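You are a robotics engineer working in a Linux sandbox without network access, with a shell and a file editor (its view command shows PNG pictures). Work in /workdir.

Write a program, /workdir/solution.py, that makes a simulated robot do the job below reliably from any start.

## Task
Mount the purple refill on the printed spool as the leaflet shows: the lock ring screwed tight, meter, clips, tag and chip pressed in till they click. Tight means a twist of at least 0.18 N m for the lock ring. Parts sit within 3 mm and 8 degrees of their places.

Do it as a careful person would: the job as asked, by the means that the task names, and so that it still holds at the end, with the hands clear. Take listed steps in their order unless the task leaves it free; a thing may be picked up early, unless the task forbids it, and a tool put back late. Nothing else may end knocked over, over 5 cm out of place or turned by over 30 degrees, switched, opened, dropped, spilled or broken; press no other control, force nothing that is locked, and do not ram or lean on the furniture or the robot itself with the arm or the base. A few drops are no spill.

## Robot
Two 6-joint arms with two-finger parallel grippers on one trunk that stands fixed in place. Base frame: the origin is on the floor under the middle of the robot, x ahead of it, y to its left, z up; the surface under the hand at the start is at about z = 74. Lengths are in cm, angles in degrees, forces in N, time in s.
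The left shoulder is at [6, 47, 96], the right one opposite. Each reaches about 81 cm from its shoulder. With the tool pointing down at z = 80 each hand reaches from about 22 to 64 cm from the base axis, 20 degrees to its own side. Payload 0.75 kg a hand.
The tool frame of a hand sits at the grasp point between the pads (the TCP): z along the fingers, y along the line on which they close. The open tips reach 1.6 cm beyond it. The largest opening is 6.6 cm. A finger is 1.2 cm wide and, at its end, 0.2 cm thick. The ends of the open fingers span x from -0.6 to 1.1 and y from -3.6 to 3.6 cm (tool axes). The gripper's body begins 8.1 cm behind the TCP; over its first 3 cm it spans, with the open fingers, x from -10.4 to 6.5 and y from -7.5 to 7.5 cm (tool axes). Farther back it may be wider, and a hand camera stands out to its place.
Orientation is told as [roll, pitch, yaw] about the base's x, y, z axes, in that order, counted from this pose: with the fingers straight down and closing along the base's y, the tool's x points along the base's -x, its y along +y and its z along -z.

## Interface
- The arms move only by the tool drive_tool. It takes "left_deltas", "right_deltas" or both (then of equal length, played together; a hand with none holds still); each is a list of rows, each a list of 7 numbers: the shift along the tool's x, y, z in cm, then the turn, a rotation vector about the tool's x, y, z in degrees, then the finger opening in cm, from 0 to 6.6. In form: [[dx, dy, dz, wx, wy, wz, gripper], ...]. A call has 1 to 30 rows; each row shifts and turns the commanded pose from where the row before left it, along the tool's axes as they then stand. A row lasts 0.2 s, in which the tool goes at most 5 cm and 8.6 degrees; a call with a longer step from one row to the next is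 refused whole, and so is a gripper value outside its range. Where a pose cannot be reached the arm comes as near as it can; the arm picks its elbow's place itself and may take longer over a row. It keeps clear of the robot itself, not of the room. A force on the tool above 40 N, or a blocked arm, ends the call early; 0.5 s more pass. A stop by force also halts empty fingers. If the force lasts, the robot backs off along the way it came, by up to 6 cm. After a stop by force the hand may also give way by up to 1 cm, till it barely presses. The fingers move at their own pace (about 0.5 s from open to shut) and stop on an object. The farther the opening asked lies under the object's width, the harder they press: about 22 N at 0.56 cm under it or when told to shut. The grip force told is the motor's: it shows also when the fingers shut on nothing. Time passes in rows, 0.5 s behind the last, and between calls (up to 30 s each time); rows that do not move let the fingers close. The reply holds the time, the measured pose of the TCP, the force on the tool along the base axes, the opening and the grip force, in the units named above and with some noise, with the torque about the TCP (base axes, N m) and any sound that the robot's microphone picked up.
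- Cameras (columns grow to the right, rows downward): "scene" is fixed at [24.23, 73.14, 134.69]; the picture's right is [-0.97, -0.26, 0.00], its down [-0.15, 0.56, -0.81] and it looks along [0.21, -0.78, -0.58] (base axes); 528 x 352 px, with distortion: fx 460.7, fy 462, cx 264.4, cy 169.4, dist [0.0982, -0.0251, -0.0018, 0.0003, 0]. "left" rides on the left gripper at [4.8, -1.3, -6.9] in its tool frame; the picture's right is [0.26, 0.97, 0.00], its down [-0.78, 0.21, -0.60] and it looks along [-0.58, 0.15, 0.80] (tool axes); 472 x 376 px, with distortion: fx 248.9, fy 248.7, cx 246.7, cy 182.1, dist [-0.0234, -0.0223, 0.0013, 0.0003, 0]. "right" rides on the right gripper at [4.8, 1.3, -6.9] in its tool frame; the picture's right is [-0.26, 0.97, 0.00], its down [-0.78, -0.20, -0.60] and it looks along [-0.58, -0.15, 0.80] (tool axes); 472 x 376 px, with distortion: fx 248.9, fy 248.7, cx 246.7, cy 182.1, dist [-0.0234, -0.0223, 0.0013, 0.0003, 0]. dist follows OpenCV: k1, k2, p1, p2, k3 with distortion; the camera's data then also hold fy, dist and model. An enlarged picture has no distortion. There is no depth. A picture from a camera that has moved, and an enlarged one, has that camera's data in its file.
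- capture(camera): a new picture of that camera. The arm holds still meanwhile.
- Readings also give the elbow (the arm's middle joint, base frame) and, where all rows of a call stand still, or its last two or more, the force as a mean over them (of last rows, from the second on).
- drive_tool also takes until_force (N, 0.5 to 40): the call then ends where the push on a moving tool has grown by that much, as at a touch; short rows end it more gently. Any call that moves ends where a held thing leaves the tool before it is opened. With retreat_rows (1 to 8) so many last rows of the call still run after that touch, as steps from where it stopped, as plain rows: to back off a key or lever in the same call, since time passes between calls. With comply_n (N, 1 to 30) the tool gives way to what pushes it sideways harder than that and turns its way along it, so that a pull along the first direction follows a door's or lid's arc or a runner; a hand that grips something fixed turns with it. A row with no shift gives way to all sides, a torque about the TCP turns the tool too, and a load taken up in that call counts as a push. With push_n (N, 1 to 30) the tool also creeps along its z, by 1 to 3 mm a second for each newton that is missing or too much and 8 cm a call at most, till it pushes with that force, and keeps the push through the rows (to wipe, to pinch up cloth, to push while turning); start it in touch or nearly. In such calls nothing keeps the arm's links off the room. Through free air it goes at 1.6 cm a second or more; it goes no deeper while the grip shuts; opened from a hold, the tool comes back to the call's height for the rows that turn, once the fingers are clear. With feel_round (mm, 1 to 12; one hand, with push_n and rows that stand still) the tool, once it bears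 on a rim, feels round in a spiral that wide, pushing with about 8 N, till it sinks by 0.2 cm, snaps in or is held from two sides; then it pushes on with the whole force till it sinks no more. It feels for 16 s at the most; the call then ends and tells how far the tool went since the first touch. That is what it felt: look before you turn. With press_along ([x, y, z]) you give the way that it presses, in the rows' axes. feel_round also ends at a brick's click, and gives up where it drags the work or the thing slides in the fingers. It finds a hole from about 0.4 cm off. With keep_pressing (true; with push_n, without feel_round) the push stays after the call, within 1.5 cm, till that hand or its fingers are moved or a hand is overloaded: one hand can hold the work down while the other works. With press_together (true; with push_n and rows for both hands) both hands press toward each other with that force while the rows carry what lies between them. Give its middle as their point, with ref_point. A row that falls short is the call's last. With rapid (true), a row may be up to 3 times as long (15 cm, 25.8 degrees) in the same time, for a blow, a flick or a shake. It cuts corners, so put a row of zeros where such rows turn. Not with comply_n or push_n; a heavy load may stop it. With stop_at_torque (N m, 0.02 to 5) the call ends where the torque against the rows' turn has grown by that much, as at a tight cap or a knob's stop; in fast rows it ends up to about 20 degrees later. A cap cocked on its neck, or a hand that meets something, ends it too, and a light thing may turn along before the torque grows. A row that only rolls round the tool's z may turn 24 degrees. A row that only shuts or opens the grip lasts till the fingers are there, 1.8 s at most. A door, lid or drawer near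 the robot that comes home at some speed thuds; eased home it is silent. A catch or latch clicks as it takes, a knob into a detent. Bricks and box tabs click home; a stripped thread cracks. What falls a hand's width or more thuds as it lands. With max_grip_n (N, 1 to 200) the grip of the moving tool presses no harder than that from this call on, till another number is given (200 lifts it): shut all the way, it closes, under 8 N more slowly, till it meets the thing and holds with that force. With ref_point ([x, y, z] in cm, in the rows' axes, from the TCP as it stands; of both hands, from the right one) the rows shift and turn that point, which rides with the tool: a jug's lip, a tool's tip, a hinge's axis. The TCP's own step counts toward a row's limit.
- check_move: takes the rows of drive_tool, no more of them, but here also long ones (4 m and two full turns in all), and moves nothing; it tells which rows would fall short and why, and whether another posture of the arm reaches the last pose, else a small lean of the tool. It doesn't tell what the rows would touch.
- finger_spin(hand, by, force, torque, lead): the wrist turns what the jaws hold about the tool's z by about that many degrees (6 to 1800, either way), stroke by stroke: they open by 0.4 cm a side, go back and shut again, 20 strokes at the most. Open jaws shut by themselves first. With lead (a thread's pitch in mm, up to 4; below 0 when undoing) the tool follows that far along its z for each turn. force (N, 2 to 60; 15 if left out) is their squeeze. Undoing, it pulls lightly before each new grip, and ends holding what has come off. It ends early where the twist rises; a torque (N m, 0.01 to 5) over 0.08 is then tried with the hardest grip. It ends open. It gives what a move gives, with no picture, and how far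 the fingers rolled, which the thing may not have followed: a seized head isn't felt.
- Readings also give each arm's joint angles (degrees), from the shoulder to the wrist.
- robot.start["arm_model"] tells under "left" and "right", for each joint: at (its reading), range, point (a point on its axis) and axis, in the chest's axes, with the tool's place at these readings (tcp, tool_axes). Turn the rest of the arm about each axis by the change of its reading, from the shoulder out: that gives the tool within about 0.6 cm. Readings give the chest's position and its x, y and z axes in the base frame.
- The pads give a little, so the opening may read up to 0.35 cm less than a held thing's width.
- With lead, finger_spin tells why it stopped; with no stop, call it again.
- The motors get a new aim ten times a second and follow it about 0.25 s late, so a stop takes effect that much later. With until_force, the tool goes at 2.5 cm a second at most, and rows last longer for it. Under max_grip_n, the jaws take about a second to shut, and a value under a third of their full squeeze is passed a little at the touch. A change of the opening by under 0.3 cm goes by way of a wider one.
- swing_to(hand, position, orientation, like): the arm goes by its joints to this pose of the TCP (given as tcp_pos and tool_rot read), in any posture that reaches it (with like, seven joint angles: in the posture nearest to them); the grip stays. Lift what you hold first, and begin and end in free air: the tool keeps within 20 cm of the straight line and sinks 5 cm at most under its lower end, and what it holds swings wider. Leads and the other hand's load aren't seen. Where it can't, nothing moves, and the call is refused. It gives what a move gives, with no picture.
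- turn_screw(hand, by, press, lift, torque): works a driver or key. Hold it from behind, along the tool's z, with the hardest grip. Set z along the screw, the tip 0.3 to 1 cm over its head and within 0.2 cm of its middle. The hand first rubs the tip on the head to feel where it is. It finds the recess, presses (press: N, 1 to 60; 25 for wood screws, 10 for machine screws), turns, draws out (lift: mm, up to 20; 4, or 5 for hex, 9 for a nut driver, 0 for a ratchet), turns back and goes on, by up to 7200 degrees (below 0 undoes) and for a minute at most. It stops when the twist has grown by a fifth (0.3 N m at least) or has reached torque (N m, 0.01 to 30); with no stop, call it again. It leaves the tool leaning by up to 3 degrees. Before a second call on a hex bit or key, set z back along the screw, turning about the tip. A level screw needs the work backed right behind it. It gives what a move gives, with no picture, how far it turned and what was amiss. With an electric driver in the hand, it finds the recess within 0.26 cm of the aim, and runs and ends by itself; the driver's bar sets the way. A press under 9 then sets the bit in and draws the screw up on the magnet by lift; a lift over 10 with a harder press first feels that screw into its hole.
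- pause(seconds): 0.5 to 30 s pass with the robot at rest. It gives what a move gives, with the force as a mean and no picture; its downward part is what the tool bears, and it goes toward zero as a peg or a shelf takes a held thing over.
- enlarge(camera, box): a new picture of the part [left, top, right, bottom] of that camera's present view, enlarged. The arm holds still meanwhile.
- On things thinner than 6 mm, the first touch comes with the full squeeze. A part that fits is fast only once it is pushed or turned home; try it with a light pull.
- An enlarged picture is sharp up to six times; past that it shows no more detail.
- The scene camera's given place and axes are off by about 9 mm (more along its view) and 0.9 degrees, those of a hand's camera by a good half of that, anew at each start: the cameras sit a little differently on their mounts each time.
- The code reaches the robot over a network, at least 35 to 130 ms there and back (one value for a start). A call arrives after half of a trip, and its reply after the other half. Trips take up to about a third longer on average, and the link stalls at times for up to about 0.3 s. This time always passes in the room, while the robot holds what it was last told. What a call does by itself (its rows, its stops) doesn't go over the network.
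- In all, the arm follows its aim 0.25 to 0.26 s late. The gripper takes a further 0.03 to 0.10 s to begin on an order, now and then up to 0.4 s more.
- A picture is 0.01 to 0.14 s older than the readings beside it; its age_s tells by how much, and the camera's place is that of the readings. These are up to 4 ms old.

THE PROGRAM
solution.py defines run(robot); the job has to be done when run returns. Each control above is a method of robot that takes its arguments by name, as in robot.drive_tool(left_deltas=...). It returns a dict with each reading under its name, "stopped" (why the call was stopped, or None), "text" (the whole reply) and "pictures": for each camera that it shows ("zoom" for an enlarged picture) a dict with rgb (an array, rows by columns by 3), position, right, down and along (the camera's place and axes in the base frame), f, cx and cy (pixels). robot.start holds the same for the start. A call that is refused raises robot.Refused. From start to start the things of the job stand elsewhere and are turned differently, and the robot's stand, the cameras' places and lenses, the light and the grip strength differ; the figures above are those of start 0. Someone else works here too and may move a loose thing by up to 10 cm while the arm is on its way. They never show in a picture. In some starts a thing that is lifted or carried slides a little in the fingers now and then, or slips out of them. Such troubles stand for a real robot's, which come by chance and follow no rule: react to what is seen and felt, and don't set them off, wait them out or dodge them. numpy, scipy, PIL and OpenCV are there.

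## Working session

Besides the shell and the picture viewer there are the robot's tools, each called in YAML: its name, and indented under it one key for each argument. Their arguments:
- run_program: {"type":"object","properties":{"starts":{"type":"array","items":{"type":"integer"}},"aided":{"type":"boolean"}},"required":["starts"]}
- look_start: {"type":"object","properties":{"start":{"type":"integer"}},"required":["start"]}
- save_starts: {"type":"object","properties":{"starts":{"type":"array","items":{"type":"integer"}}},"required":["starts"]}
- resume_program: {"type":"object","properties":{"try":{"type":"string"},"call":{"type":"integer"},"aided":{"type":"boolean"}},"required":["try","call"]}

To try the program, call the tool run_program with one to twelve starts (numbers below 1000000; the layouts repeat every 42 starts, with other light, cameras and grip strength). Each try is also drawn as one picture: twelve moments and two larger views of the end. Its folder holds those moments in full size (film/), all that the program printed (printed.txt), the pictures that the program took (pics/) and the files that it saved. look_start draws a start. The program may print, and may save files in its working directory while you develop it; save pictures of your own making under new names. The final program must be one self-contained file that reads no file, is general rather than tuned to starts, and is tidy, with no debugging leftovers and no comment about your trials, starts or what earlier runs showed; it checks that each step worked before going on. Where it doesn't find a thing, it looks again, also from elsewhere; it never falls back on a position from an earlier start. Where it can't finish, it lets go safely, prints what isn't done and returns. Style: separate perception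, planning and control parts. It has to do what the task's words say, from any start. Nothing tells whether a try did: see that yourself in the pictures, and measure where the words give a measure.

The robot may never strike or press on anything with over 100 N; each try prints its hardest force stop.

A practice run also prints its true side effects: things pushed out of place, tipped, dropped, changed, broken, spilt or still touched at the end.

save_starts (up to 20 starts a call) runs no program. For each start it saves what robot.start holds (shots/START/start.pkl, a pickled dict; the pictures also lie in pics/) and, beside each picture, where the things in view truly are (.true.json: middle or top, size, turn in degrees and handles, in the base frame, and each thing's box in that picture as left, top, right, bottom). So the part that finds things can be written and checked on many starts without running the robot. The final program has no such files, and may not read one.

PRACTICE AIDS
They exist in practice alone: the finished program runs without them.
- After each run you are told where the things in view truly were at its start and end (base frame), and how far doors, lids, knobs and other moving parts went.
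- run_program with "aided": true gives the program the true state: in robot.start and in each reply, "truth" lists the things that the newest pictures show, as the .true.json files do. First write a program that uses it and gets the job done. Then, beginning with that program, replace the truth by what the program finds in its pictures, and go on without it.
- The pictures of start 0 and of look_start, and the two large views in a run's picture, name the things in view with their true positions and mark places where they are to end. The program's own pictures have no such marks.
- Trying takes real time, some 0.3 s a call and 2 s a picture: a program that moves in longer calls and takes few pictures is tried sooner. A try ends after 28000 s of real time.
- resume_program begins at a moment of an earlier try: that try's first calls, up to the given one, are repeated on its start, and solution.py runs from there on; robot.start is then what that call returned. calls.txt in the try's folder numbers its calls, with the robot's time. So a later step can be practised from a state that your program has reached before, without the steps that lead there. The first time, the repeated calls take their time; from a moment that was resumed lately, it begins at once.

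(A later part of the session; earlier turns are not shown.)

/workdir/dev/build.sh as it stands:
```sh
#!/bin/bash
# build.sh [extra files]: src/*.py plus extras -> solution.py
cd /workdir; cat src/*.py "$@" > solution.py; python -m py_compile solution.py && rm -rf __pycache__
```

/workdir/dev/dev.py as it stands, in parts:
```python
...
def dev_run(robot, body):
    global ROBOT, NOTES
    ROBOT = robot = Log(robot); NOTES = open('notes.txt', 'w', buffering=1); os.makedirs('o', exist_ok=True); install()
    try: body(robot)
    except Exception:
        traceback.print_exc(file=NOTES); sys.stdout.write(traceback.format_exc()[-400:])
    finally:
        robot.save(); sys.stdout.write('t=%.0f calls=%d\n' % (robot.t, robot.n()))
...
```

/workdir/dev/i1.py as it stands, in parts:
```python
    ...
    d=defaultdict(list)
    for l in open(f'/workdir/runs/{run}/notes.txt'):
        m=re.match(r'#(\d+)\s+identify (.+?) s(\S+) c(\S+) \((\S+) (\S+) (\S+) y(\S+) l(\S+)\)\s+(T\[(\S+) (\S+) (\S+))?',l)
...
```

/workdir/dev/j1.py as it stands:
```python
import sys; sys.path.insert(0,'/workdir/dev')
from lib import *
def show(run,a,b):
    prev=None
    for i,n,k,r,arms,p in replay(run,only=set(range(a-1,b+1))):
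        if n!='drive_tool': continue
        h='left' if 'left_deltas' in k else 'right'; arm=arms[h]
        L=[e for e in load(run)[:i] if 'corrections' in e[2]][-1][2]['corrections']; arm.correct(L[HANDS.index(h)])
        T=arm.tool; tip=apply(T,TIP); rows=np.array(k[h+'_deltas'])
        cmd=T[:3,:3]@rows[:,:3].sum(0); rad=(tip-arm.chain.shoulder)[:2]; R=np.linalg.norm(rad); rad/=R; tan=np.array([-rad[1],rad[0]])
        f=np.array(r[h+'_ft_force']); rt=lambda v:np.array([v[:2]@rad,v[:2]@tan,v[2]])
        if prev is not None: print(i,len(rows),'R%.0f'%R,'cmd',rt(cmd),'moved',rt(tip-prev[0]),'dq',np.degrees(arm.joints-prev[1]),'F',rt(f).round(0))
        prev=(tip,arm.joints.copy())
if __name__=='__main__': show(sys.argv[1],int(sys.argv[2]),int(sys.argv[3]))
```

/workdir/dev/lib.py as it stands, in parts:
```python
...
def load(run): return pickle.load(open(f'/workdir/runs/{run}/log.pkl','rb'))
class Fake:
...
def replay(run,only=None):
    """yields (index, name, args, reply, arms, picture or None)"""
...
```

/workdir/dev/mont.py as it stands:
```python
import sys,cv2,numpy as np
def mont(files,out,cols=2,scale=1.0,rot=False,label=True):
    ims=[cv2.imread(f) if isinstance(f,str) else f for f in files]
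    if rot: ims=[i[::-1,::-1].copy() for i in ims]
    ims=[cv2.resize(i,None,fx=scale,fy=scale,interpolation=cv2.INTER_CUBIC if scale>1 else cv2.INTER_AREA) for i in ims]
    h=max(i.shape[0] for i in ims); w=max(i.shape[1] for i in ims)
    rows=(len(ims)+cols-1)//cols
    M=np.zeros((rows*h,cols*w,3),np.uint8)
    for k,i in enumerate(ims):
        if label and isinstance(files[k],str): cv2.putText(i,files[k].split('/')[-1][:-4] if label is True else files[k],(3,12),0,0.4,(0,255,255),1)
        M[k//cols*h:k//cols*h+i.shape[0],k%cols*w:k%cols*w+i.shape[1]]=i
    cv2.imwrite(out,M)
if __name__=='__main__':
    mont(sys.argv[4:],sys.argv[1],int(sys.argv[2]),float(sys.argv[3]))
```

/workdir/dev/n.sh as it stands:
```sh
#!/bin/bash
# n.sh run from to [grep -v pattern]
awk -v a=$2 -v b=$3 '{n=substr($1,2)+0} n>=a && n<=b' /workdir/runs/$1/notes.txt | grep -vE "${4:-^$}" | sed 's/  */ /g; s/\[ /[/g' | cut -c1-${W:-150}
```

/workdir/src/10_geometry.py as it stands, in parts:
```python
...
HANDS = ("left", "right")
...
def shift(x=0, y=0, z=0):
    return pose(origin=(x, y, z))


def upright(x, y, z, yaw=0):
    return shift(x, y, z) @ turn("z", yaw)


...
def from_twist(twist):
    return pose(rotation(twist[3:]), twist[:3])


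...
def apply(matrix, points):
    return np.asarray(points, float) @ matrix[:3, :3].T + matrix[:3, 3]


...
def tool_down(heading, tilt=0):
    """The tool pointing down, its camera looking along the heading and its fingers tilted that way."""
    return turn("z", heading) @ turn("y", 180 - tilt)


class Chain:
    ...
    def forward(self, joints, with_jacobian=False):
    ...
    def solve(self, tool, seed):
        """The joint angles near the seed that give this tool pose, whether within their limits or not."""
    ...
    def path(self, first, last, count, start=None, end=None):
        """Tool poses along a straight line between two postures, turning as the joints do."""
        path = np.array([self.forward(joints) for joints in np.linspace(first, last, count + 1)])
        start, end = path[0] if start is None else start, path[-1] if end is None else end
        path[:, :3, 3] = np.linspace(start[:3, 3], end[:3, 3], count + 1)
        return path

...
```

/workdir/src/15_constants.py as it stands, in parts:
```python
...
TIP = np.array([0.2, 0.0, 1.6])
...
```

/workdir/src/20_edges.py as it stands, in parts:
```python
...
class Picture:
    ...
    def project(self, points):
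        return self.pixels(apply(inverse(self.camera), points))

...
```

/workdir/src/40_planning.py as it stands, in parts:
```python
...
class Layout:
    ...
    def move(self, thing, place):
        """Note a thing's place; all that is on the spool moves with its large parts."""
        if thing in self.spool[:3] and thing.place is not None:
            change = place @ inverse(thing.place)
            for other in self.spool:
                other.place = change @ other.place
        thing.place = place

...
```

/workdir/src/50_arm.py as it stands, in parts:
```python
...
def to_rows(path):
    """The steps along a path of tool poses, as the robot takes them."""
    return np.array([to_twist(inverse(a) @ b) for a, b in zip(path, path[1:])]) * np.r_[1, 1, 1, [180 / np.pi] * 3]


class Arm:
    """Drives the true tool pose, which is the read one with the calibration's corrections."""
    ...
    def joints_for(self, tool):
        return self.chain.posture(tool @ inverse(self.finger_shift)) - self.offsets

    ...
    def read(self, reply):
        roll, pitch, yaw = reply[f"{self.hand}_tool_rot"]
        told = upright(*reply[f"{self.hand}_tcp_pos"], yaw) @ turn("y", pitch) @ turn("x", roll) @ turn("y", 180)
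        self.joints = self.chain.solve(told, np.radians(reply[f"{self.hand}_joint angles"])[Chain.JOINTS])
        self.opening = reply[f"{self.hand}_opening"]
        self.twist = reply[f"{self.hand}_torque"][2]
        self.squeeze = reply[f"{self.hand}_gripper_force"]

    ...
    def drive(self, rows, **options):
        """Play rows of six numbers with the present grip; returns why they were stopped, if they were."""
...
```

View /tmp/m.jpg

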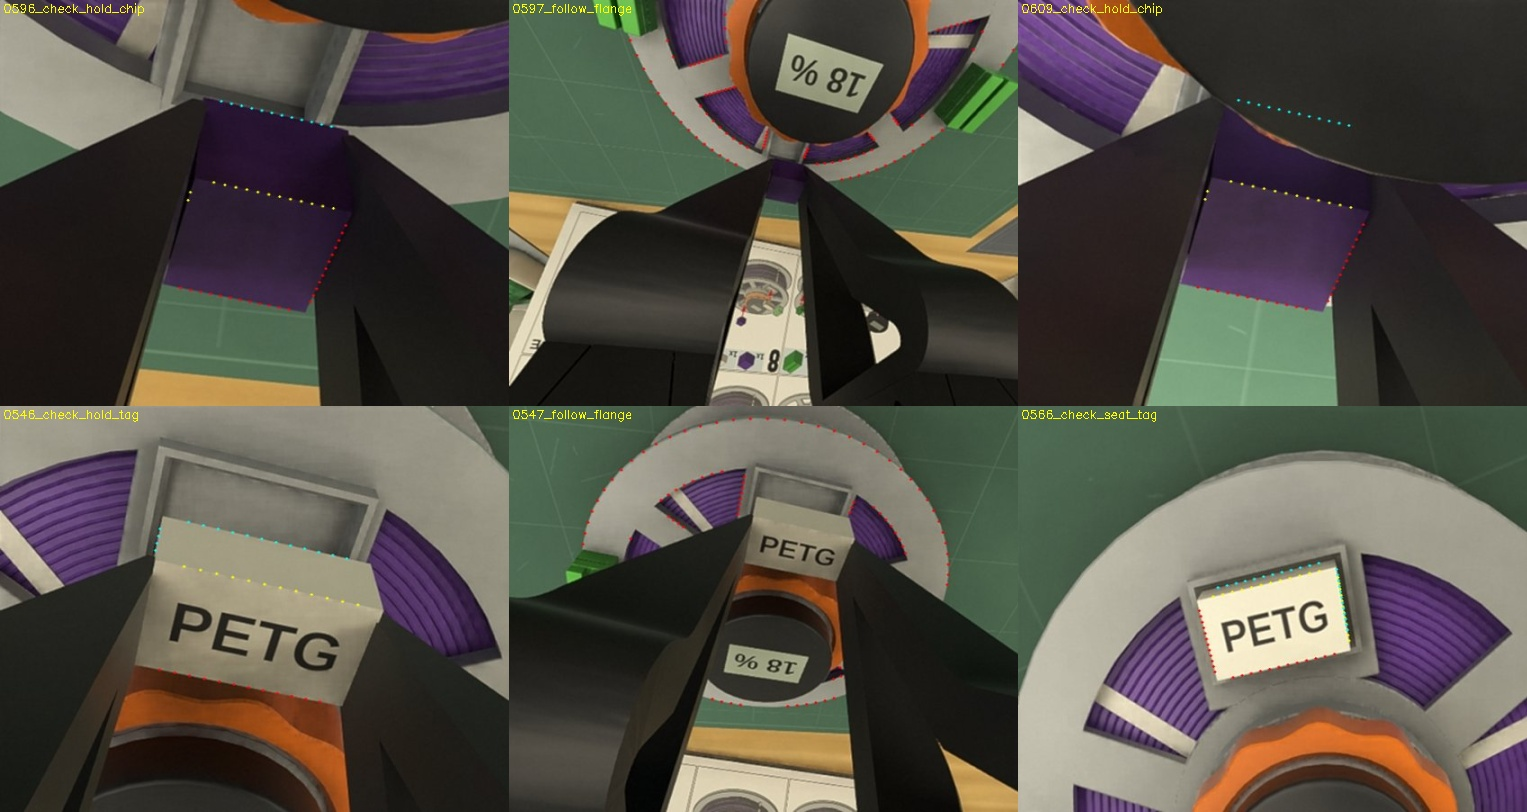

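```bash
cd /workdir && cat > dev/j2.py <<'E'
import sys; sys.path.insert(0,'/workdir/dev')
from lib import *
# per drive call: commanded joint change (integrating rows) vs realised
def track(run):
    L=load(run); rb=Fake(L[0][2]); arms={h:Arm(rb,h) for h in HANDS}; out=[]
    for i,(n,k,r) in enumerate(L):
        if n!='drive_tool': continue
        h='left' if 'left_deltas' in k else 'right'; a=arms[h]; q0=a.joints.copy(); aim0=a.aim.copy()
        T=a.chain.forward(a.aim); rows=np.array(k[h+'_deltas'])
        q=a.aim
        for row in rows:
            T=T@from_twist(np.r_[row[:3],np.radians(row[3:6])]); q=a.chain.solve(T,q)
        a.aim=q; a.read(r)
        if r['stopped'] or 'feel_round' in k: a.aim=a.joints.copy()
        out.append((i,h,np.degrees(a.aim-aim0),np.degrees(a.joints-q0),np.degrees(a.aim-a.joints),np.array(r[h+'_ft_force']),len(rows),r['time_s']))
    return out
if __name__=='__main__':
    for o in track(sys.argv[1]):
        if int(sys.argv[2])<=o[0]<=int(sys.argv[3]): print(o[0],o[1][0],o[6],'cmd',o[2],'got',o[3],'lag',o[4])
E
python dev/j2.py 025_start11 536 556 | sed 's/  */ /g'
```

```text
536 l 6 cmd [-12.6 -11.32 22.91 0.21 -11.5 12.28] got [-12.78 -11.59 22.24 0.56 -11.66 11.65] lag [ 0.03 -1.4 0.01 0.65 0.69 -0.05]
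537 l 4 cmd [ 0.42 -7.78 -3.87 -0.49 11.55 0.88] got [ 0.3 -8.23 -2.37 -0.1 10.82 0.85] lag [ 0.16 -0.95 -1.48 0.27 1.42 -0.02]
538 l 5 cmd [-11.3 -4.74 8.45 -0.47 -3.16 7.2 ] got [-10.96 -4.98 7.53 -0.43 -2.38 7.32] lag [-0.17 -0.71 -0.56 0.23 0.64 -0.14]
539 l 3 cmd [ 0.73 4.4 2.49 -1.51 -6.4 0.21] got [ 0.36 3.1 2.25 -1.52 -6.4 0.37] lag [ 0.2 0.59 -0.31 0.23 0.64 -0.3 ]
541 l 2 cmd [-0.82 -3.67 -2.52 1.47 4.89 -0.34] got [-0.26 -2.36 -1.43 1.12 4.14 -0.26] lag [-0.36 -0.72 -1.41 0.59 1.39 -0.39]
542 l 2 cmd [ 0.58 3.69 2.12 -1.03 -3.92 -0.01] got [ 0.06 2.5 0.78 -0.56 -2.98 -0.14] lag [ 0.17 0.47 -0.07 0.12 0.45 -0.25]
545 l 2 cmd [ 0.3 0.26 0.74 -0.48 -1.1 0.21] got [ 0.26 0.32 0.87 -0.37 -1.35 -0.06] lag [ 0.21 0.41 -0.2 0. 0.7 0.02]
548 l 2 cmd [-0.11 0.64 0.21 -0.09 -0.81 0.25] got [ 0.12 0.45 0.34 -0.21 -0.92 0.53] lag [-0.02 0.61 -0.33 0.13 0.81 -0.26]
549 l 1 cmd [-0.15 0.51 -0.02 0.12 -0.32 -0.28] got [-0.01 0.45 0.21 -0.04 -0.53 0.11] lag [-0.17 0.66 -0.55 0.29 1.01 -0.65]
550 l 1 cmd [ 0. -0. -0. -0.15 -0.13 -0.03] got [-0.07 0.11 -0.01 0.06 -0.01 -0.11] lag [-0.09 0.55 -0.54 0.08 0.9 -0.57]
551 l 1 cmd [ 0. -0. -0. -0.06 -0.17 -0.08] got [ 0.03 0.18 0.02 -0.16 -0.01 -0.28] lag [-0.12 0.37 -0.56 0.19 0.73 -0.37]
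552 l 1 cmd [-0. -0. -0. 0.02 -0.3 0.2 ] got [-0.02 0.09 0.05 0.06 -0.05 -0.06] lag [-0.1 0.28 -0.61 0.14 0.49 -0.12]
553 l 1 cmd [-0.08 0.23 -0.09 0.2 -0.47 0.07] got [ 0.01 0.32 -0.19 -0.04 0. 0.23] lag [-0.19 0.19 -0.52 0.38 0.02 -0.28]
554 l 1 cmd [-0.08 0.22 0.19 0.24 -0.87 -0.16] got [-0.09 0.11 0.05 0.21 -1.51 0.06] lag [-0.18 0.3 -0.38 0.4 0.66 -0.51]
555 l 2 cmd [ 0.01 0.26 0.19 0.03 0.44 -0.22] got [-0.03 0.08 -0.05 0.06 0.06 -0.07] lag [-0.13 0.48 -0.14 0.37 1.04 -0.66]
556 l 3 cmd [-0. 0.56 0.36 -0.09 0.01 -0. ] got [-0.04 -0.04 0.06 0.06 0.06 -0.37] lag [-0.1 1.07 0.16 0.22 0.99 -0.29]
```

```bash
cd /workdir && cat > dev/j3.py <<'E'
import sys; sys.path.insert(0,'/workdir/dev')
from j2 import *
for s in (0,2,3,4,5,6,8,10,11,13):
    out=track(f'025_start{s}')
    for h in HANDS:
        O=[o for o in out if o[1]==h]; res=[]
        for j in range(6):
            d=[ (b[4][j]-a[4][j])*np.sign(b[3][j])/2 for a,b in zip(O,O[1:]) if a[3][j]*b[3][j]<0 and min(abs(a[3][j]),abs(b[3][j]))>0.6 and np.abs(b[3]).max()<10 and abs(b[5][2])<4 and abs(a[5][2])<4]
            res.append('%.2f±%.2f(%d)'%(np.median(d),np.std(d),len(d)) if len(d)>2 else '-')
        if len(O)>100: print(s,h,*res)
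E
python dev/j3.py
```

```text
0 left 0.14±0.02(3) 0.62±0.05(8) 0.45±0.22(20) - 0.35±0.18(18) -0.01±0.10(6)
0 right - - 0.36±0.27(4) - - -
2 right - 0.88±0.11(4) 0.38±0.13(5) - - -
3 left 0.16±0.11(15) 0.66±0.10(15) 0.38±0.24(28) 0.24±0.14(20) 0.24±0.16(27) 0.09±0.22(23)
4 left 0.15±0.07(12) 0.67±0.17(6) 0.40±0.17(10) 0.21±0.18(14) 0.20±0.17(12) 0.18±0.30(19)
5 left -0.02±0.04(7) 0.74±0.24(11) 0.44±0.21(26) -0.13±0.29(3) 0.26±0.20(18) 0.08±0.23(36)
6 left -0.02±0.07(4) 0.76±0.25(8) 0.50±0.23(11) -0.11±0.08(3) 0.41±0.14(9) -0.01±0.21(13)
8 left - 0.52±0.18(3) 0.36±0.08(3) - -0.03±0.24(5) -
8 right -0.07±0.13(24) 0.40±0.30(8) 0.38±0.25(27) 0.20±0.14(5) 0.26±0.25(31) 0.00±0.15(19)
10 left 0.04±0.07(11) 0.73±0.31(12) 0.40±0.22(26) 0.19±0.08(13) 0.28±0.14(22) -0.00±0.14(13)
11 left 0.02±0.07(14) 0.61±0.23(14) 0.54±0.12(13) 0.18±0.10(4) 0.38±0.12(11) -0.00±0.20(5)
13 left 0.02±0.06(9) 0.76±0.24(9) 0.41±0.16(18) 0.27±0.11(8) 0.25±0.15(14) 0.10±0.13(8)
```

```bash
cd /workdir && cat > dev/x1.py <<'E'
def body(robot):
    arm=Arm(robot,'left'); rng=np.random.default_rng(0)
    D=np.radians([0.1,0.68,-0.42,0.2,-0.28,0.1])
    def play(qs):
        path=[arm.chain.forward(q) for q in [arm.aim,*qs]]
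        arm.drive(to_rows(path)); arm.aim=qs[-1]
    pats={'plain':[0,0],
      'd1_1.6':[1.6,-1.6,1.4,-1.2,1.05,-.9,.75,-.6,0],
      'd1_2.4':[2.4,-2.4,2.1,-1.8,1.55,-1.3,1.05,-.8,0],
      'd2_1.4':list(np.repeat([1.4,-1.25,1.1,-.95,.8,-.65],2))+[0],
      's2':[1.5,1.5,-1.1,-1.1,.7,.7,0]}
    for x,y in ((44,14),(38,30)):
        base=shift(x,y,86)@tool_down(-30,10)
        arm.move(shift(z=10)@base); arm.move(base,1); arm.move(base,1)
        for name,pat in pats.items():
            errs=[];errs2=[]
            for k in range(7):
                goal=shift(*rng.uniform(-.25,.25,3))@base
                for rep,E in ((0,errs),(1,errs2)):
                    if rep: goal=shift(z=-0.5)@arm.tool
                    target=arm.aim+arm.joints_for(goal)-arm.joints; a0=arm.aim
                    play([a0+(target-a0)*min(1,(i+1)/2)+a*D for i,a in enumerate(pat)])
                    e=apply(arm.tool,TIP)-apply(goal,TIP); r=(goal[:2,3]-arm.chain.shoulder[:2]); r/=np.linalg.norm(r)
                    if k: E.append([e[:2]@r,e[:2]@[-r[1],r[0]],e[2]])
            sys.stdout.write(f'{x} {name} rms small {np.sqrt(np.mean(np.square(errs),0))} descent mean {np.mean(errs2,0)} sd {np.std(errs2,0)}\n')
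def run(robot): dev_run(robot, body)
E
dev/build.sh dev/dev.py dev/x1.py
```

```text
(no output)
```

run_program:
  starts: [11]

```text
start 11: the program ran to its end; ended at 320 s after 146 calls; force stops 0; side effects: none; picture: runs/026_start11/film.png
truly, at the start (base frame, cm): spool hub middle [51.4, 16.4, 77.5], turned -68.0 degrees; refill coil middle [47.1, 35.8, 76.1], turned 155.0 degrees; spool flange middle [45.4, -2.5, 74.6], turned 5.0 degrees; desiccant pod middle [33.7, 29.3, 76.8], turned -56.0 degrees; lock ring middle [32.3, 8.4, 74.6], turned -111.0 degrees; humidity meter middle [33.5, 18.3, 74.8], turned -12.0 degrees; filament clip middle [25.7, 12.4, 74.6], turned 147.0 degrees; filament clip middle [27.0, -0.4, 74.6], turned -107.0 degrees; material tag middle [32.2, 1.5, 74.6], turned 39.0 degrees; colour chip middle [34.6, -3.7, 74.6], turned -60.0 degrees; blue pulley middle [42.0, 48.0, 74.8], turned 90.0 degrees; folded blue t-shirt middle [60.0, -29.8, 77.1], turned -89.0 degrees; folded blue t-shirt middle [60.8, -29.3, 75.0], turned -91.0 degrees
truly, at the end (base frame, cm): spool hub middle [51.4, 16.4, 77.5], turned -68.0 degrees; refill coil middle [47.1, 35.8, 76.1], turned 155.0 degrees; spool flange middle [45.4, -2.5, 74.6], turned 5.0 degrees; desiccant pod middle [33.7, 29.3, 76.8], turned -56.0 degrees; lock ring middle [32.3, 8.4, 74.6], turned -111.0 degrees; humidity meter middle [33.5, 18.3, 74.8], turned -12.0 degrees; filament clip middle [25.7, 12.4, 74.6], turned 147.0 degrees; filament clip middle [27.0, -0.4, 74.6], turned -107.0 degrees; material tag middle [32.2, 1.5, 74.6], turned 39.0 degrees; colour chip middle [34.6, -3.7, 74.6], turned -60.0 degrees; blue pulley middle [42.0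, 48.0, 74.8], turned 90.0 degrees; brown mailer right inner wall middle [37.3, 57.9, 74.1], turned to -0.0 degrees (shut 90.0, open 0.0); brown mailer right wall top middle [37.3, 61.2, 74.1], turned to -0.0 degrees (shut 90.0, open 0.0); brown mailer right outer wall middle [37.3, 64.6, 74.1], turned to -0.0 degrees (shut 90.0, open 0.0); brown mailer right back ear middle [45.4, 65.8, 74.1], turned to 0.0 degrees (shut 90.0, open 0.0); brown mailer right front ear middle [29.2, 65.8, 74.1], turned to -0.0 degrees (shut 90.0, open 0.0)
truly, parts that move: brown mailer right inner wall turns from 90 (shut) to 0 (open) degrees: -0 at the start, -0 to -0 on the way, -0 at the end; brown mailer right wall top turns from 90 (shut) to 0 (open) degrees: -0 at the start, -0 to -0 on the way, -0 at the end; brown mailer right outer wall turns from 90 (shut) to 0 (open) degrees: -0 at the start, -0 to -0 on the way, -0 at the end; brown mailer right back ear turns from 90 (shut) to 0 (open) degrees: 0 at the start, 0 to 0 on the way, 0 at the end; brown mailer right front ear turns from 90 (shut) to 0 (open) degrees: -0 at the start, -0 to -0 on the way, -0 at the end
44 plain rms small [0.28 0.14 0.77] descent mean [0.12 0.02 0.51] sd [0.1  0.05 0.09]
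44 d1_1.6 rms small [0.11 0.05 0.36] descent mean [ 0.07 -0.04  0.26] sd [0.05 0.03 0.14]
44 d1_2.4 rms small [0.09 0.06 0.25] descent mean [ 0.06 -0.01  0.22] sd [0.08 0.07 0.12]
44 d2_1.4 rms small [0.07 0.04 0.16] descent mean [-0.03  0.   -0.  ] sd [0.03 0.05 0.1 ]
44 s2 rms small [0.1  0.08 0.08] descent mean [-0.01  0.05  0.06] sd [0.1  0.09 0.14]
38 plain rms small [0.29 0.05 0.55] descent mean [0.11 0.02 0.44] sd [0.11 0.04 0.16]
38 d1_1.6 rms small [0.13 0.04 0.31] descent mean [0.11 0.02 0.3 ] sd [0.08 0.05 0.01]
38 d1_2.4 rms small [0.08 0.06 0.09] descent mean [0.06 0.   0.09] sd [0.08 0.06 0.07]
38 d2_1.4 rms small [0.09 0.06 0.08] descent mean [-0.02  0.02  0.03] sd [0.09 0.03 0.05]
38 s2 rms small [0.08 0.04 0.09] descent mean [ 0.02 -0.   -0.03] sd [0.02 0.08 0.08]
t=320 calls=146
```

```bash
cd /workdir && grep -h "" /dev/null; for s in 0 2 3 4 5 6 7 8 10 11 13; do grep -E "slipped|slack|leaves|left the|not where|not get hold" runs/025_start$s/notes.txt | sed "s/^/$s /" | cut -c1-170; done; dev/n.sh 025_start7 900 945 'identify'
```

```text
0 #444    slack 0.2 3.74
0 #445    !! drive_tool ['stopped in row 1 (left hand): the held thing left the tool; the commanded pose is now the measured one']
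0 #445 PRINT Trouble with the pod: the pod slipped out of the fingers.
5 #548 PRINT Trouble with the clip: the clip is not where it was.
7 #507    !! drive_tool ['stopped in row 2 (right hand): the held thing left the tool; the commanded pose is now the measured one']
7 #507 PRINT Trouble with the flange: the flange slipped out of the fingers.
7 #682    slack 0.1 1.34
7 #683    !! drive_tool ['stopped in row 1 (right hand): the held thing left the tool; the commanded pose is now the measured one']
7 #683 PRINT Trouble with the flange: the flange slipped out of the fingers.
8 #349 PRINT Trouble with the flange: the hub is not where it was.
10 #184    slack 0.6 5.72
10 #185    !! drive_tool ['stopped in row 1 (right hand): the held thing left the tool; the commanded pose is now the measured one']
10 #185 PRINT Trouble with the flange: the flange slipped out of the fingers.
10 #328 PRINT Trouble with the lock ring: the lock ring is not where it was.
13 #175 PRINT Trouble with the lock ring: the lock ring is not where it was.
#901 locate lock ring s0.74 c1.00 (41.13 -13.80 80.12 y29.0 l0.2) T[0.33 -0.10 0.02 y0 tilt0]
#903 descend [0.03 0.04 0.05 0.26 -0.41 -0.07]
#904 grab opening 5.87/5.90
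#905 lean 4 J6 -135 Tz 0.00 z 82.11 F[0.3 1. 8.6]
#906 lean 4 J6 -106 Tz 0.05 z 82.09 F[1.4 2.7 5.7]
#907 lean 4 J6 -76 Tz 0.00 z 82.03 F[0.1 0.1 7.4]
#908 lean 4 J6 -46 Tz 0.05 z 81.99 F[1.9 1.1 7.2]
#909 lean 4 J6 -16 Tz 0.02 z 81.97 F[2.7 1.4 7. ]
#910 lean 4 J6 14 Tz 0.02 z 81.94 F[-0.5 -0.2 5.6]
#911 lean 4 J6 44 Tz 0.01 z 81.91 F[1.1 1.1 5.6]
#912 lean 4 J6 74 Tz 0.07 z 81.85 F[0.6 -0.2 8.4]
#913 lean 4 J6 104 Tz 0.06 z 81.82 F[-0.6 -2. 7.3]
#914 lean 4 J6 133 Tz 0.26 z 81.80 F[0.3 -0.9 7.5]
#917 turn_ring False
#920 locate flange s0.87 c0.68 (40.94 -14.15 78.64 y-170.4 l0.3) T[0.24 -0.15 0.04 y1 tilt0]
#921 check_seat lock ring s0.81 c0.83 (40.88 -14.12 79.98 y120.9 l0.6) [-0.07 0.02 0.16 0.03 0.56 0.54] T[0.18 -0.12 0.18 y-0 tilt0]
#924 locate lock ring s0.85 c0.79 (41.00 -14.08 79.90 y121.0 l0.2) T[0.31 -0.08 0.10 y0 tilt0]
#928 descend [-0.03 -0.04 -0.31 -0.12 0.06 0.03]
#929 grab opening 5.87/5.90
#930 lean 4 J6 -138 Tz -0.05 z 81.58 F[-1.1 -1.3 7.8]
#931 lean 4 J6 -109 Tz 0.20 z 81.57 F[-1.8 -4.6 6.2]
#932 lean 8 J6 -95 Tz 0.13 z 81.55 F[0.5 -0.6 7.3]
#933 lean 12 J6 -80 Tz 0.26 z 81.50 F[1.3 0.3 13.6]
#934 lean 16 J6 -65 Tz 0.42 z 81.34 F[0.6 -0.4 17.9]
#935 lean 16 J6 -49 Tz 0.24 z 81.25 F[-0.2 -0.8 15.1]
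#936 lean 20 J6 -36 Tz 0.43 z 81.21 F[0.3 -0.5 19.1]
#937 lean 20 J6 -20 Tz 0.43 z 81.16 F[1.2 0.2 20.3]
#940 turn_ring True
#943 locate flange s0.90 c0.66 (40.88 -14.44 78.64 y86.1 l0.2) T[0.28 -0.04 0.04 y0 tilt0]
#944 check_seat lock ring s0.48 c0.87 (40.90 -14.47 79.94 y11.1 l0.4) [0.02 -0.03 0.46 0.36 -0.11 7.16] T[0.30 -0.07 0.14 y-1 tilt0]
#944 PRINT Trouble with screwing the lock ring tight: the lock ring is not on its seat.
#944 survey 
```

```bash
cd /workdir && dev/n.sh 025_start0 436 446 'identify'; python dev/j1.py 025_start0 441 445;  dev/n.sh 025_start10 178 186 'identify'; python dev/j1.py 025_start10 181 185; dev/n.sh 025_start7 674 684 'identify'; python dev/j1.py 025_start7 679 683; cat > /tmp/a.py <<'E'
import sys; sys.path.insert(0,'/workdir/dev')
from lib import *
for run,a,b,nm in (('025_start0',436,452,'pod'),('025_start10',178,192,'flange'),('025_start7',676,690,'flange')):
    L=load(run)
    for i in range(a,b):
        n,k,r=L[i]; h='left' if 'left_deltas' in k or k.get('camera')=='left' else 'right'
        print(i,n[:5],r.get('time_s'),r.get(h+'_tcp_pos'),r.get(h+'_opening'),r.get(h+'_gripper_force'),r.get('heard'),[(t['centre'],t['tilt']) for t in r.get('truth',[]) or [] if nm in t['name']] if n=='enlarge' else '')
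E
python /tmp/a.py
```

```text
#437 locate pod s0.99 c0.95 (39.12 9.11 74.04 y0.0 l0.1) T[0.22 -0.19 0.04 y0 tilt0]
#439 descend [-0.01 -0. 0.01 -0.01 -0.17 0.1 ]
#440 grab opening 3.55/3.70
#441 check_hold pod s0.89 c0.81 (39.14 9.10 74.06 y0.0 l0.2) [0.02 -0.02 0.02 -0.15 0.21 -0. ] T[0.14 -0.20 0.06 y0 tilt0] open 3.55
#443 check_hold pod s0.88 c0.81 (39.04 9.18 75.41 y-0.0 l0.5) [-0. 0. 0. 0.01 0.02 0. ] T[0.16 -0.23 0.01 y0 tilt1] open 3.55
#444 slack 0.2 3.74
#445 !! drive_tool ['stopped in row 1 (left hand): the held thing left the tool; the commanded pose is now the measured one']
#445 PRINT Trouble with the pod: the pod slipped out of the fingers.
#445 survey 
442 4 R50 cmd [0.66 0.07 3.24] moved [-0.09 -0.02  1.35] dq [ 0.01 -1.18 -0.65  0.04  2.24 -0.05] F [ 1.  0. -3.]
444 2 R50 cmd [ 0.   -0.21  2.01] moved [-0.08  0.    2.03] dq [ 0.38 -1.64 -1.2  -0.95  3.26 -0.41] F [ 1.  0. -2.]
445 1 R50 cmd [0. 0. 0.] moved [ 0.   -0.03  0.06] dq [ 0.03 -0.05 -0.04  0.    0.09  0.03] F [-3.  0.  0.]
#179 descend [-0. -0.07 -0.11 0.24 0.03 -0.07]
#180 grab opening 5.60/5.75
#181 check_hold flange s0.79 c0.70 (51.84 -6.43 73.96 y93.9 l0.5) [0.03 0.04 0.03 0.19 0.25 0.27] T[0.24 -0.23 -0.04 y-0 tilt0] open 5.60
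#183 check_hold flange s0.73 c0.70 (51.74 -6.54 75.04 y93.5 l0.8) [-0. 0. 0. -0.03 0.01 0. ] T[0.25 -0.34 0.04 y0 tilt1] open 5.60
#183 put_down (44.00 -4.00 73.93 y90.0 l0.0)
#184 slack 0.6 5.72
#185 !! drive_tool ['stopped in row 1 (right hand): the held thing left the tool; the commanded pose is now the measured one']
#185 PRINT Trouble with the flange: the flange slipped out of the fingers.
#185 survey 
182 5 R61 cmd [ 0.47 -0.07  3.22] moved [-0.14 -0.02  1.08] dq [-0.04 -1.24  0.16 -0.01  1.39  0.47] F [ 7.  0. -5.]
184 2 R61 cmd [ 0.   -0.01  1.01] moved [ 0.03 -0.21  1.  ] dq [-0.02 -1.06  0.05 -0.72  0.84  0.3 ] F [ 6. -0. -3.]
185 1 R61 cmd [0. 0. 0.] moved [ 0.04 -0.01  0.17] dq [ 0.07 -0.29  0.3  -0.29 -0.33  0.36] F [ 3. -0.  0.]
#674 locate flange s0.87 c0.79 (62.06 -17.95 73.86 y-161.0 l0.3) T[0.26 -0.06 -0.14 y0 tilt0]
#676 descend [-0. 0. -0.06 0.06 -0.03 0.01]
#677 grab opening 5.59/5.75
#678 check_hold flange s0.80 c0.67 (62.05 -17.91 73.85 y-160.7 l0.3) [0.02 0.03 -0.01 0.07 -0.03 0.26] T[0.25 -0.01 -0.15 y0 tilt0] open 5.59
#680 check_hold flange s0.79 c0.67 (61.55 -18.04 74.40 y-160.6 l1.6) [0. 0. -0. 0.02 0. 0.02] T[0.27 -0.04 -0.00 y0 tilt1] open 5.59
#682 slack 0.1 1.34
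#683 !! drive_tool ['stopped in row 1 (right hand): the held thing left the tool; the commanded pose is now the measured one']
#683 PRINT Trouble with the flange: the flange slipped out of the fingers.
#683 survey 
681 2 R63 cmd [ 0.01 -0.13  2.02] moved [-0.04 -0.13  1.97] dq [-0.73 -1.43 -0.8   1.64  2.76  1.03] F [ 1.  0. -3.]
682 4 R57 cmd [-5.91  3.22 -0.57] moved [-5.46  3.66  0.29] dq [  2.46 -14.41  28.46   4.11 -13.55  -6.4 ] F [ 5. -0. -2.]
683 1 R57 cmd [0. 0. 0.] moved [0.01 0.02 0.03] dq [ 0.02 -0.01 -0.04 -0.02  0.04  0.04] F [-0. -0.  1.]
436 drive 489.0 [39.28, 9.11, 82.48] 5.0 0.2 None 
437 enlar None None None None None [([38.9, 9.3, 76.8], 0)]
438 drive 490.5 [39.18, 9.13, 80.71] 5.0 0.1 None 
439 drive 491.5 [39.3, 9.22, 80.18] 5.0 0.1 None 
440 drive 493.0 [39.32, 9.24, 80.11] 3.55 22.4 None 
441 enlar None None None None None [([39.0, 9.3, 76.9], 0)]
442 drive 494.5 [39.26, 9.29, 81.46] 3.55 22.4 None 
443 enlar None None None None None [([38.9, 9.4, 78.2], 1)]
444 drive 495.6 [39.21, 9.32, 83.49] 3.74 0.2 None 
445 drive 496.8 [39.19, 9.3, 83.55] 0.0 16.1 None 
446 drive 498.3 [38.98, 9.5, 83.91] 6.59 0.1 None 
447 drive 500.3 [29.24, 10.55, 103.01] 6.59 0.1 None 
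448 enlar None None None None None [([39.1, 9.7, 76.8], 0)]
449 enlar None None None None None [([39.1, 9.7, 76.8], 0)]
450 enlar None None None None None [([39.1, 9.7, 76.8], 0)]
451 enlar None None None None None [([39.1, 9.7, 76.8], 0)]
178 drive 191.7 [51.41, -5.72, 77.23] 6.6 0.0 None 
179 drive 192.7 [51.26, -5.79, 76.44] 6.6 0.1 None 
180 drive 194.2 [51.25, -5.75, 76.5] 5.6 26.9 None 
181 enlar None None None None None [([51.6, -6.2, 74.6], 0)]
182 drive 196.1 [51.17, -5.87, 77.58] 5.6 27.1 None 
183 enlar None None None None None [([51.5, -6.2, 75.7], 1)]
184 drive 197.7 [51.32, -6.0, 78.59] 5.72 0.6 None 
185 drive 198.9 [51.35, -5.98, 78.76] 0.0 20.2 None 
186 drive 200.1 [51.3, -6.15, 84.21] 0.0 20.3 None 
187 drive 203.1 [28.21, -38.25, 100.45] 0.0 20.5 None 
188 drive 204.3 [27.95, 38.71, 100.24] 6.6 0.1 None 
189 drive 206.7 [29.28, 10.18, 102.39] 6.6 0.1 None 
190 enlar None None None None None [([51.5, -6.6, 74.6], 0)]
191 enlar None None None None None [([51.5, -6.6, 74.6], 0)]
676 drive 783.8 [61.94, -18.27, 76.58] 6.6 0.0 None 
677 drive 785.3 [61.93, -18.23, 76.55] 5.59 30.8 None 
678 enlar None None None None None [([61.8, -17.9, 74.6], 0)]
679 drive 786.8 [61.48, -18.33, 77.11] 5.59 30.8 None 
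680 enlar None None None None None [([61.3, -18.0, 75.2], 1)]
681 drive 788.1 [61.53, -18.5, 79.11] 5.59 30.7 None 
682 drive 789.9 [55.02, -18.18, 79.37] 1.34 0.1 None 
683 drive 790.7 [55.02, -18.16, 79.4] 0.0 23.3 None 
684 drive 792.0 [54.85, -18.2, 84.38] 0.0 24.0 None 
685 drive 794.8 [27.43, -37.74, 100.2] 0.0 24.4 None 
686 drive 797.2 [29.38, 10.35, 102.57] 6.6 0.1 None 
687 enlar None None None None None [([55.2, -17.9, 74.6], 0)]
688 enlar None None None None None [([55.2, -17.9, 74.6], 0)]
689 enlar None None None None None [([55.2, -17.9, 74.6], 0)]
```

```bash
cd /workdir && dev/n.sh 025_start2 120 145 'identify' | grep -E "hub|coil" | tail -6; python dev/mont.py /tmp/m.jpg 3 0.9 runs/025_start8/o/0201* runs/025_start2/o/0170* runs/025_start2/o/0162* runs/025_start6/o/0253* runs/025_start6/o/0255* runs/025_start6/o/0265* 2>&1 | tail -3
```

```text
#123 follow hub s0.56 c0.18 (35.97 3.99 74.10 y-90.1 l0.1) [0.01 0.05 -0. 0. 0.01 -0. ] T[-0.22 -0.21 0.10 y-0 tilt0]
#126 check_hold coil s0.57 c0.59 (35.98 4.02 82.51 y-60.0 l0.3) [0.01 -0. -0. -0.08 -0.13 0. ] T[-0.13 -0.27 0.01 y0 tilt1] open 3.12
#127 follow hub s0.42 c0.18 (35.97 4.00 74.09 y-90.1 l0.1) [-0. 0.01 -0.01 0.01 0.02 -0. ] T[-0.22 -0.20 0.09 y-0 tilt0]
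#140 locate hub s0.65 c0.40 (35.75 4.08 74.07 y-90.8 l0.1) T[-0.25 -0.21 0.07 y-1 tilt0]
#141 check_seat coil s0.62 c0.71 (35.61 4.18 74.14 y-60.7 l0.6) [-0.14 0.1 -0.28 0.45 0.49 0. ] T[-0.27 -0.23 -0.26 y0 tilt0]
#141 PRINT Done: the coil.
```

View /tmp/m.jpg

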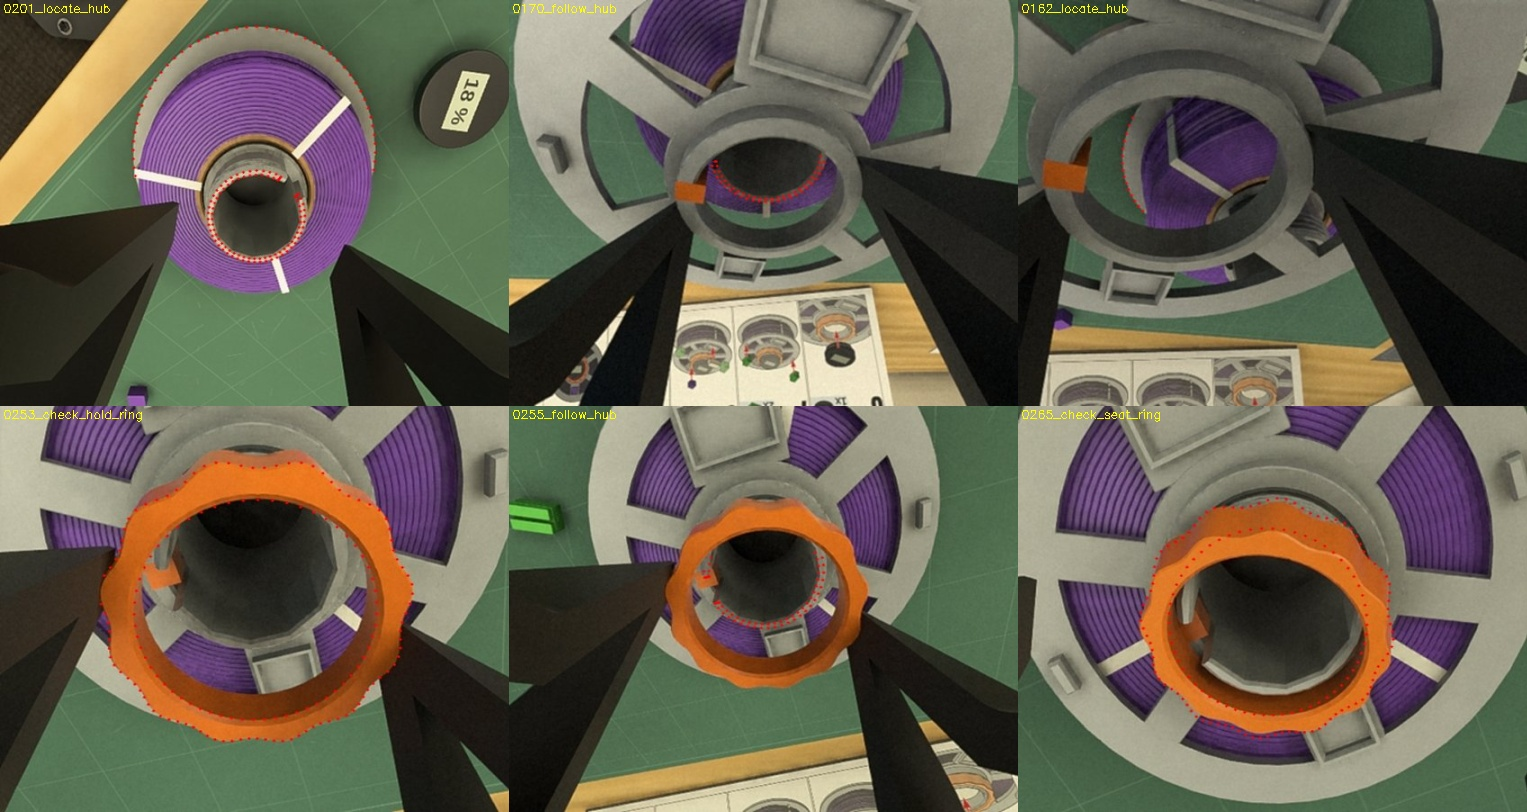

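```bash
cd /workdir && cat > dev/k1.py <<'E'
import sys; sys.path.insert(0,'/workdir/dev')
from lib import *
import re
cases=[]
for s in (0,2,3,4,5,6,7,8,10,11,13):
    run=f'025_start{s}'; N=open(f'/workdir/runs/{run}/notes.txt').read().split('\n')
    k=[i for i,l in enumerate(N) if 'Done: the coil' in l][0]; k2=[i for i,l in enumerate(N) if 'Done: the flange' in l]; k2=k2[0] if k2 else len(N)
    for l in N[k-2:k2]:
        m=re.match(r'#(\d+) +locate hub s\S+ c(\S+) \((\S+) (\S+) (\S+) y(\S+) .*y(-?\d+) tilt',l)
        if m and float(m[2])>0.3: cases.append((run,int(m[1]),upright(*map(float,m.group(3,4,5,6))),float(m[7])))
out=[]
for run,i,X,dy in cases:
    for j,n,k,r,arms,p in replay(run,only={i}):
        t=[t for t in r['truth'] if t['name']=='spool hub'][0]
        p.in_the_way=[]; p.arm.robot=None; out.append((run,i,p,upright(*X[:3,3],t['yaw']),dy))
import dill_free if False else None
E
sed -i '$d' dev/k1.py; cat >> dev/k1.py <<'E'
if __name__=='__main__':
    ims=[]
    for run,i,p,X,dy in out[:12]:
        c=p.project(apply(X,[0,0,6.5])); h=80
        im=cv2.getRectSubPix(p.rgb.astype(np.uint8),(2*h,2*h),tuple(map(float,c))); im=cv2.resize(im,None,fx=2.3,fy=2.3,interpolation=cv2.INTER_CUBIC)[...,::-1].copy()
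        cv2.putText(im,f'{run[9:]} {i} {dy}',(5,15),0,.5,(0,255,255)); ims.append(im)
    cv2.imwrite('/tmp/m.jpg',np.vstack([np.hstack(ims[k:k+4]) for k in (0,4,8)])); print([(o[0][9:],o[1],o[4]) for o in out])
E
python dev/k1.py
```

```text
[('0', 182, 3.0), ('2', 140, -1.0), ('2', 240, -1.0), ('3', 180, 1.0), ('4', 190, -1.0), ('5', 153, -1.0), ('6', 152, -0.0), ('7', 252, 0.0), ('7', 370, 0.0), ('7', 489, 0.0), ('7', 534, 0.0), ('7', 667, 1.0), ('7', 735, 5.0), ('8', 201, 7.0), ('8', 324, 1.0), ('8', 395, 1.0), ('8', 503, 1.0), ('8', 617, 0.0), ('8', 720, 1.0), ('10', 168, 0.0), ('10', 240, 0.0), ('11', 159, 1.0), ('13', 126, -0.0)]
```

View /tmp/m.jpg

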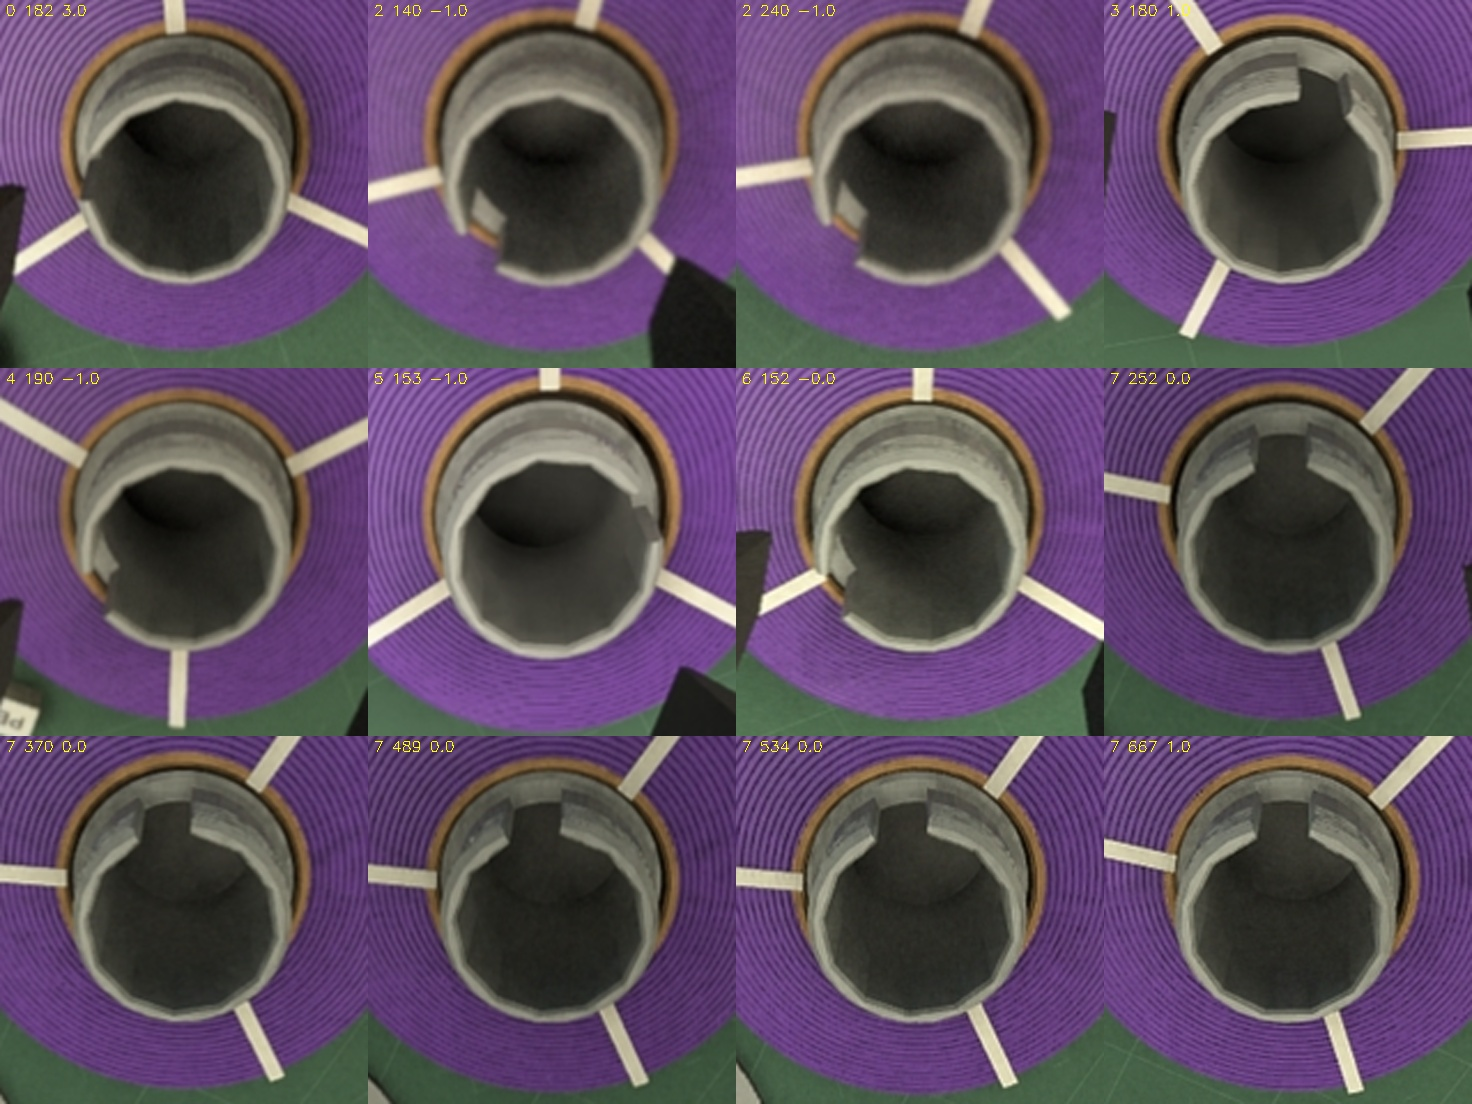

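```bash
cd /workdir && cat > dev/k2.py <<'E'
from k1 import *
g=np.arange(-2.6,2.6,0.01); G=np.dstack([*np.meshgrid(g,g),np.full((len(g),len(g)),7.1)])
acc=0
for run,i,p,X,dy in out:
    px=p.project(apply(X,G)); im=cv2.remap(p.rgb.min(-1),px.astype(np.float32),None,cv2.INTER_CUBIC); acc=acc+im/np.percentile(im,97)
acc/=len(out); im=(np.clip(acc,0,1)*255).astype(np.uint8)
cv2.imwrite('/tmp/m.jpg',im)
for ph in (0,7,15):
    r=np.arange(1.6,2.5,0.01); prof=0
    for a in np.radians(np.r_[np.arange(60,301,30)+ph,np.arange(60,301,30)-ph]):
        prof=prof+cv2.remap(acc.astype(np.float32),((np.c_[r*np.cos(a),r*np.sin(a)]+2.6)/0.01)[None].astype(np.float32),None,cv2.INTER_LINEAR)[0]
    d=np.gradient(prof); print(ph,r[d.argmax()],r[d.argmin()])
y=np.arange(-1,1,0.01); prof=acc[160:360,int((1.98+2.6)*100):int((2.1+2.6)*100)].mean(1); d=np.gradient(prof); print(y[d.argmax()],y[d.argmin()])
E
cd dev && python k2.py
```

```text
0 1.9700000000000004 2.2000000000000006
7 1.9800000000000004 2.1800000000000006
15 2.0300000000000002 2.1900000000000004
0.5400000000000014 -0.5099999999999996
```

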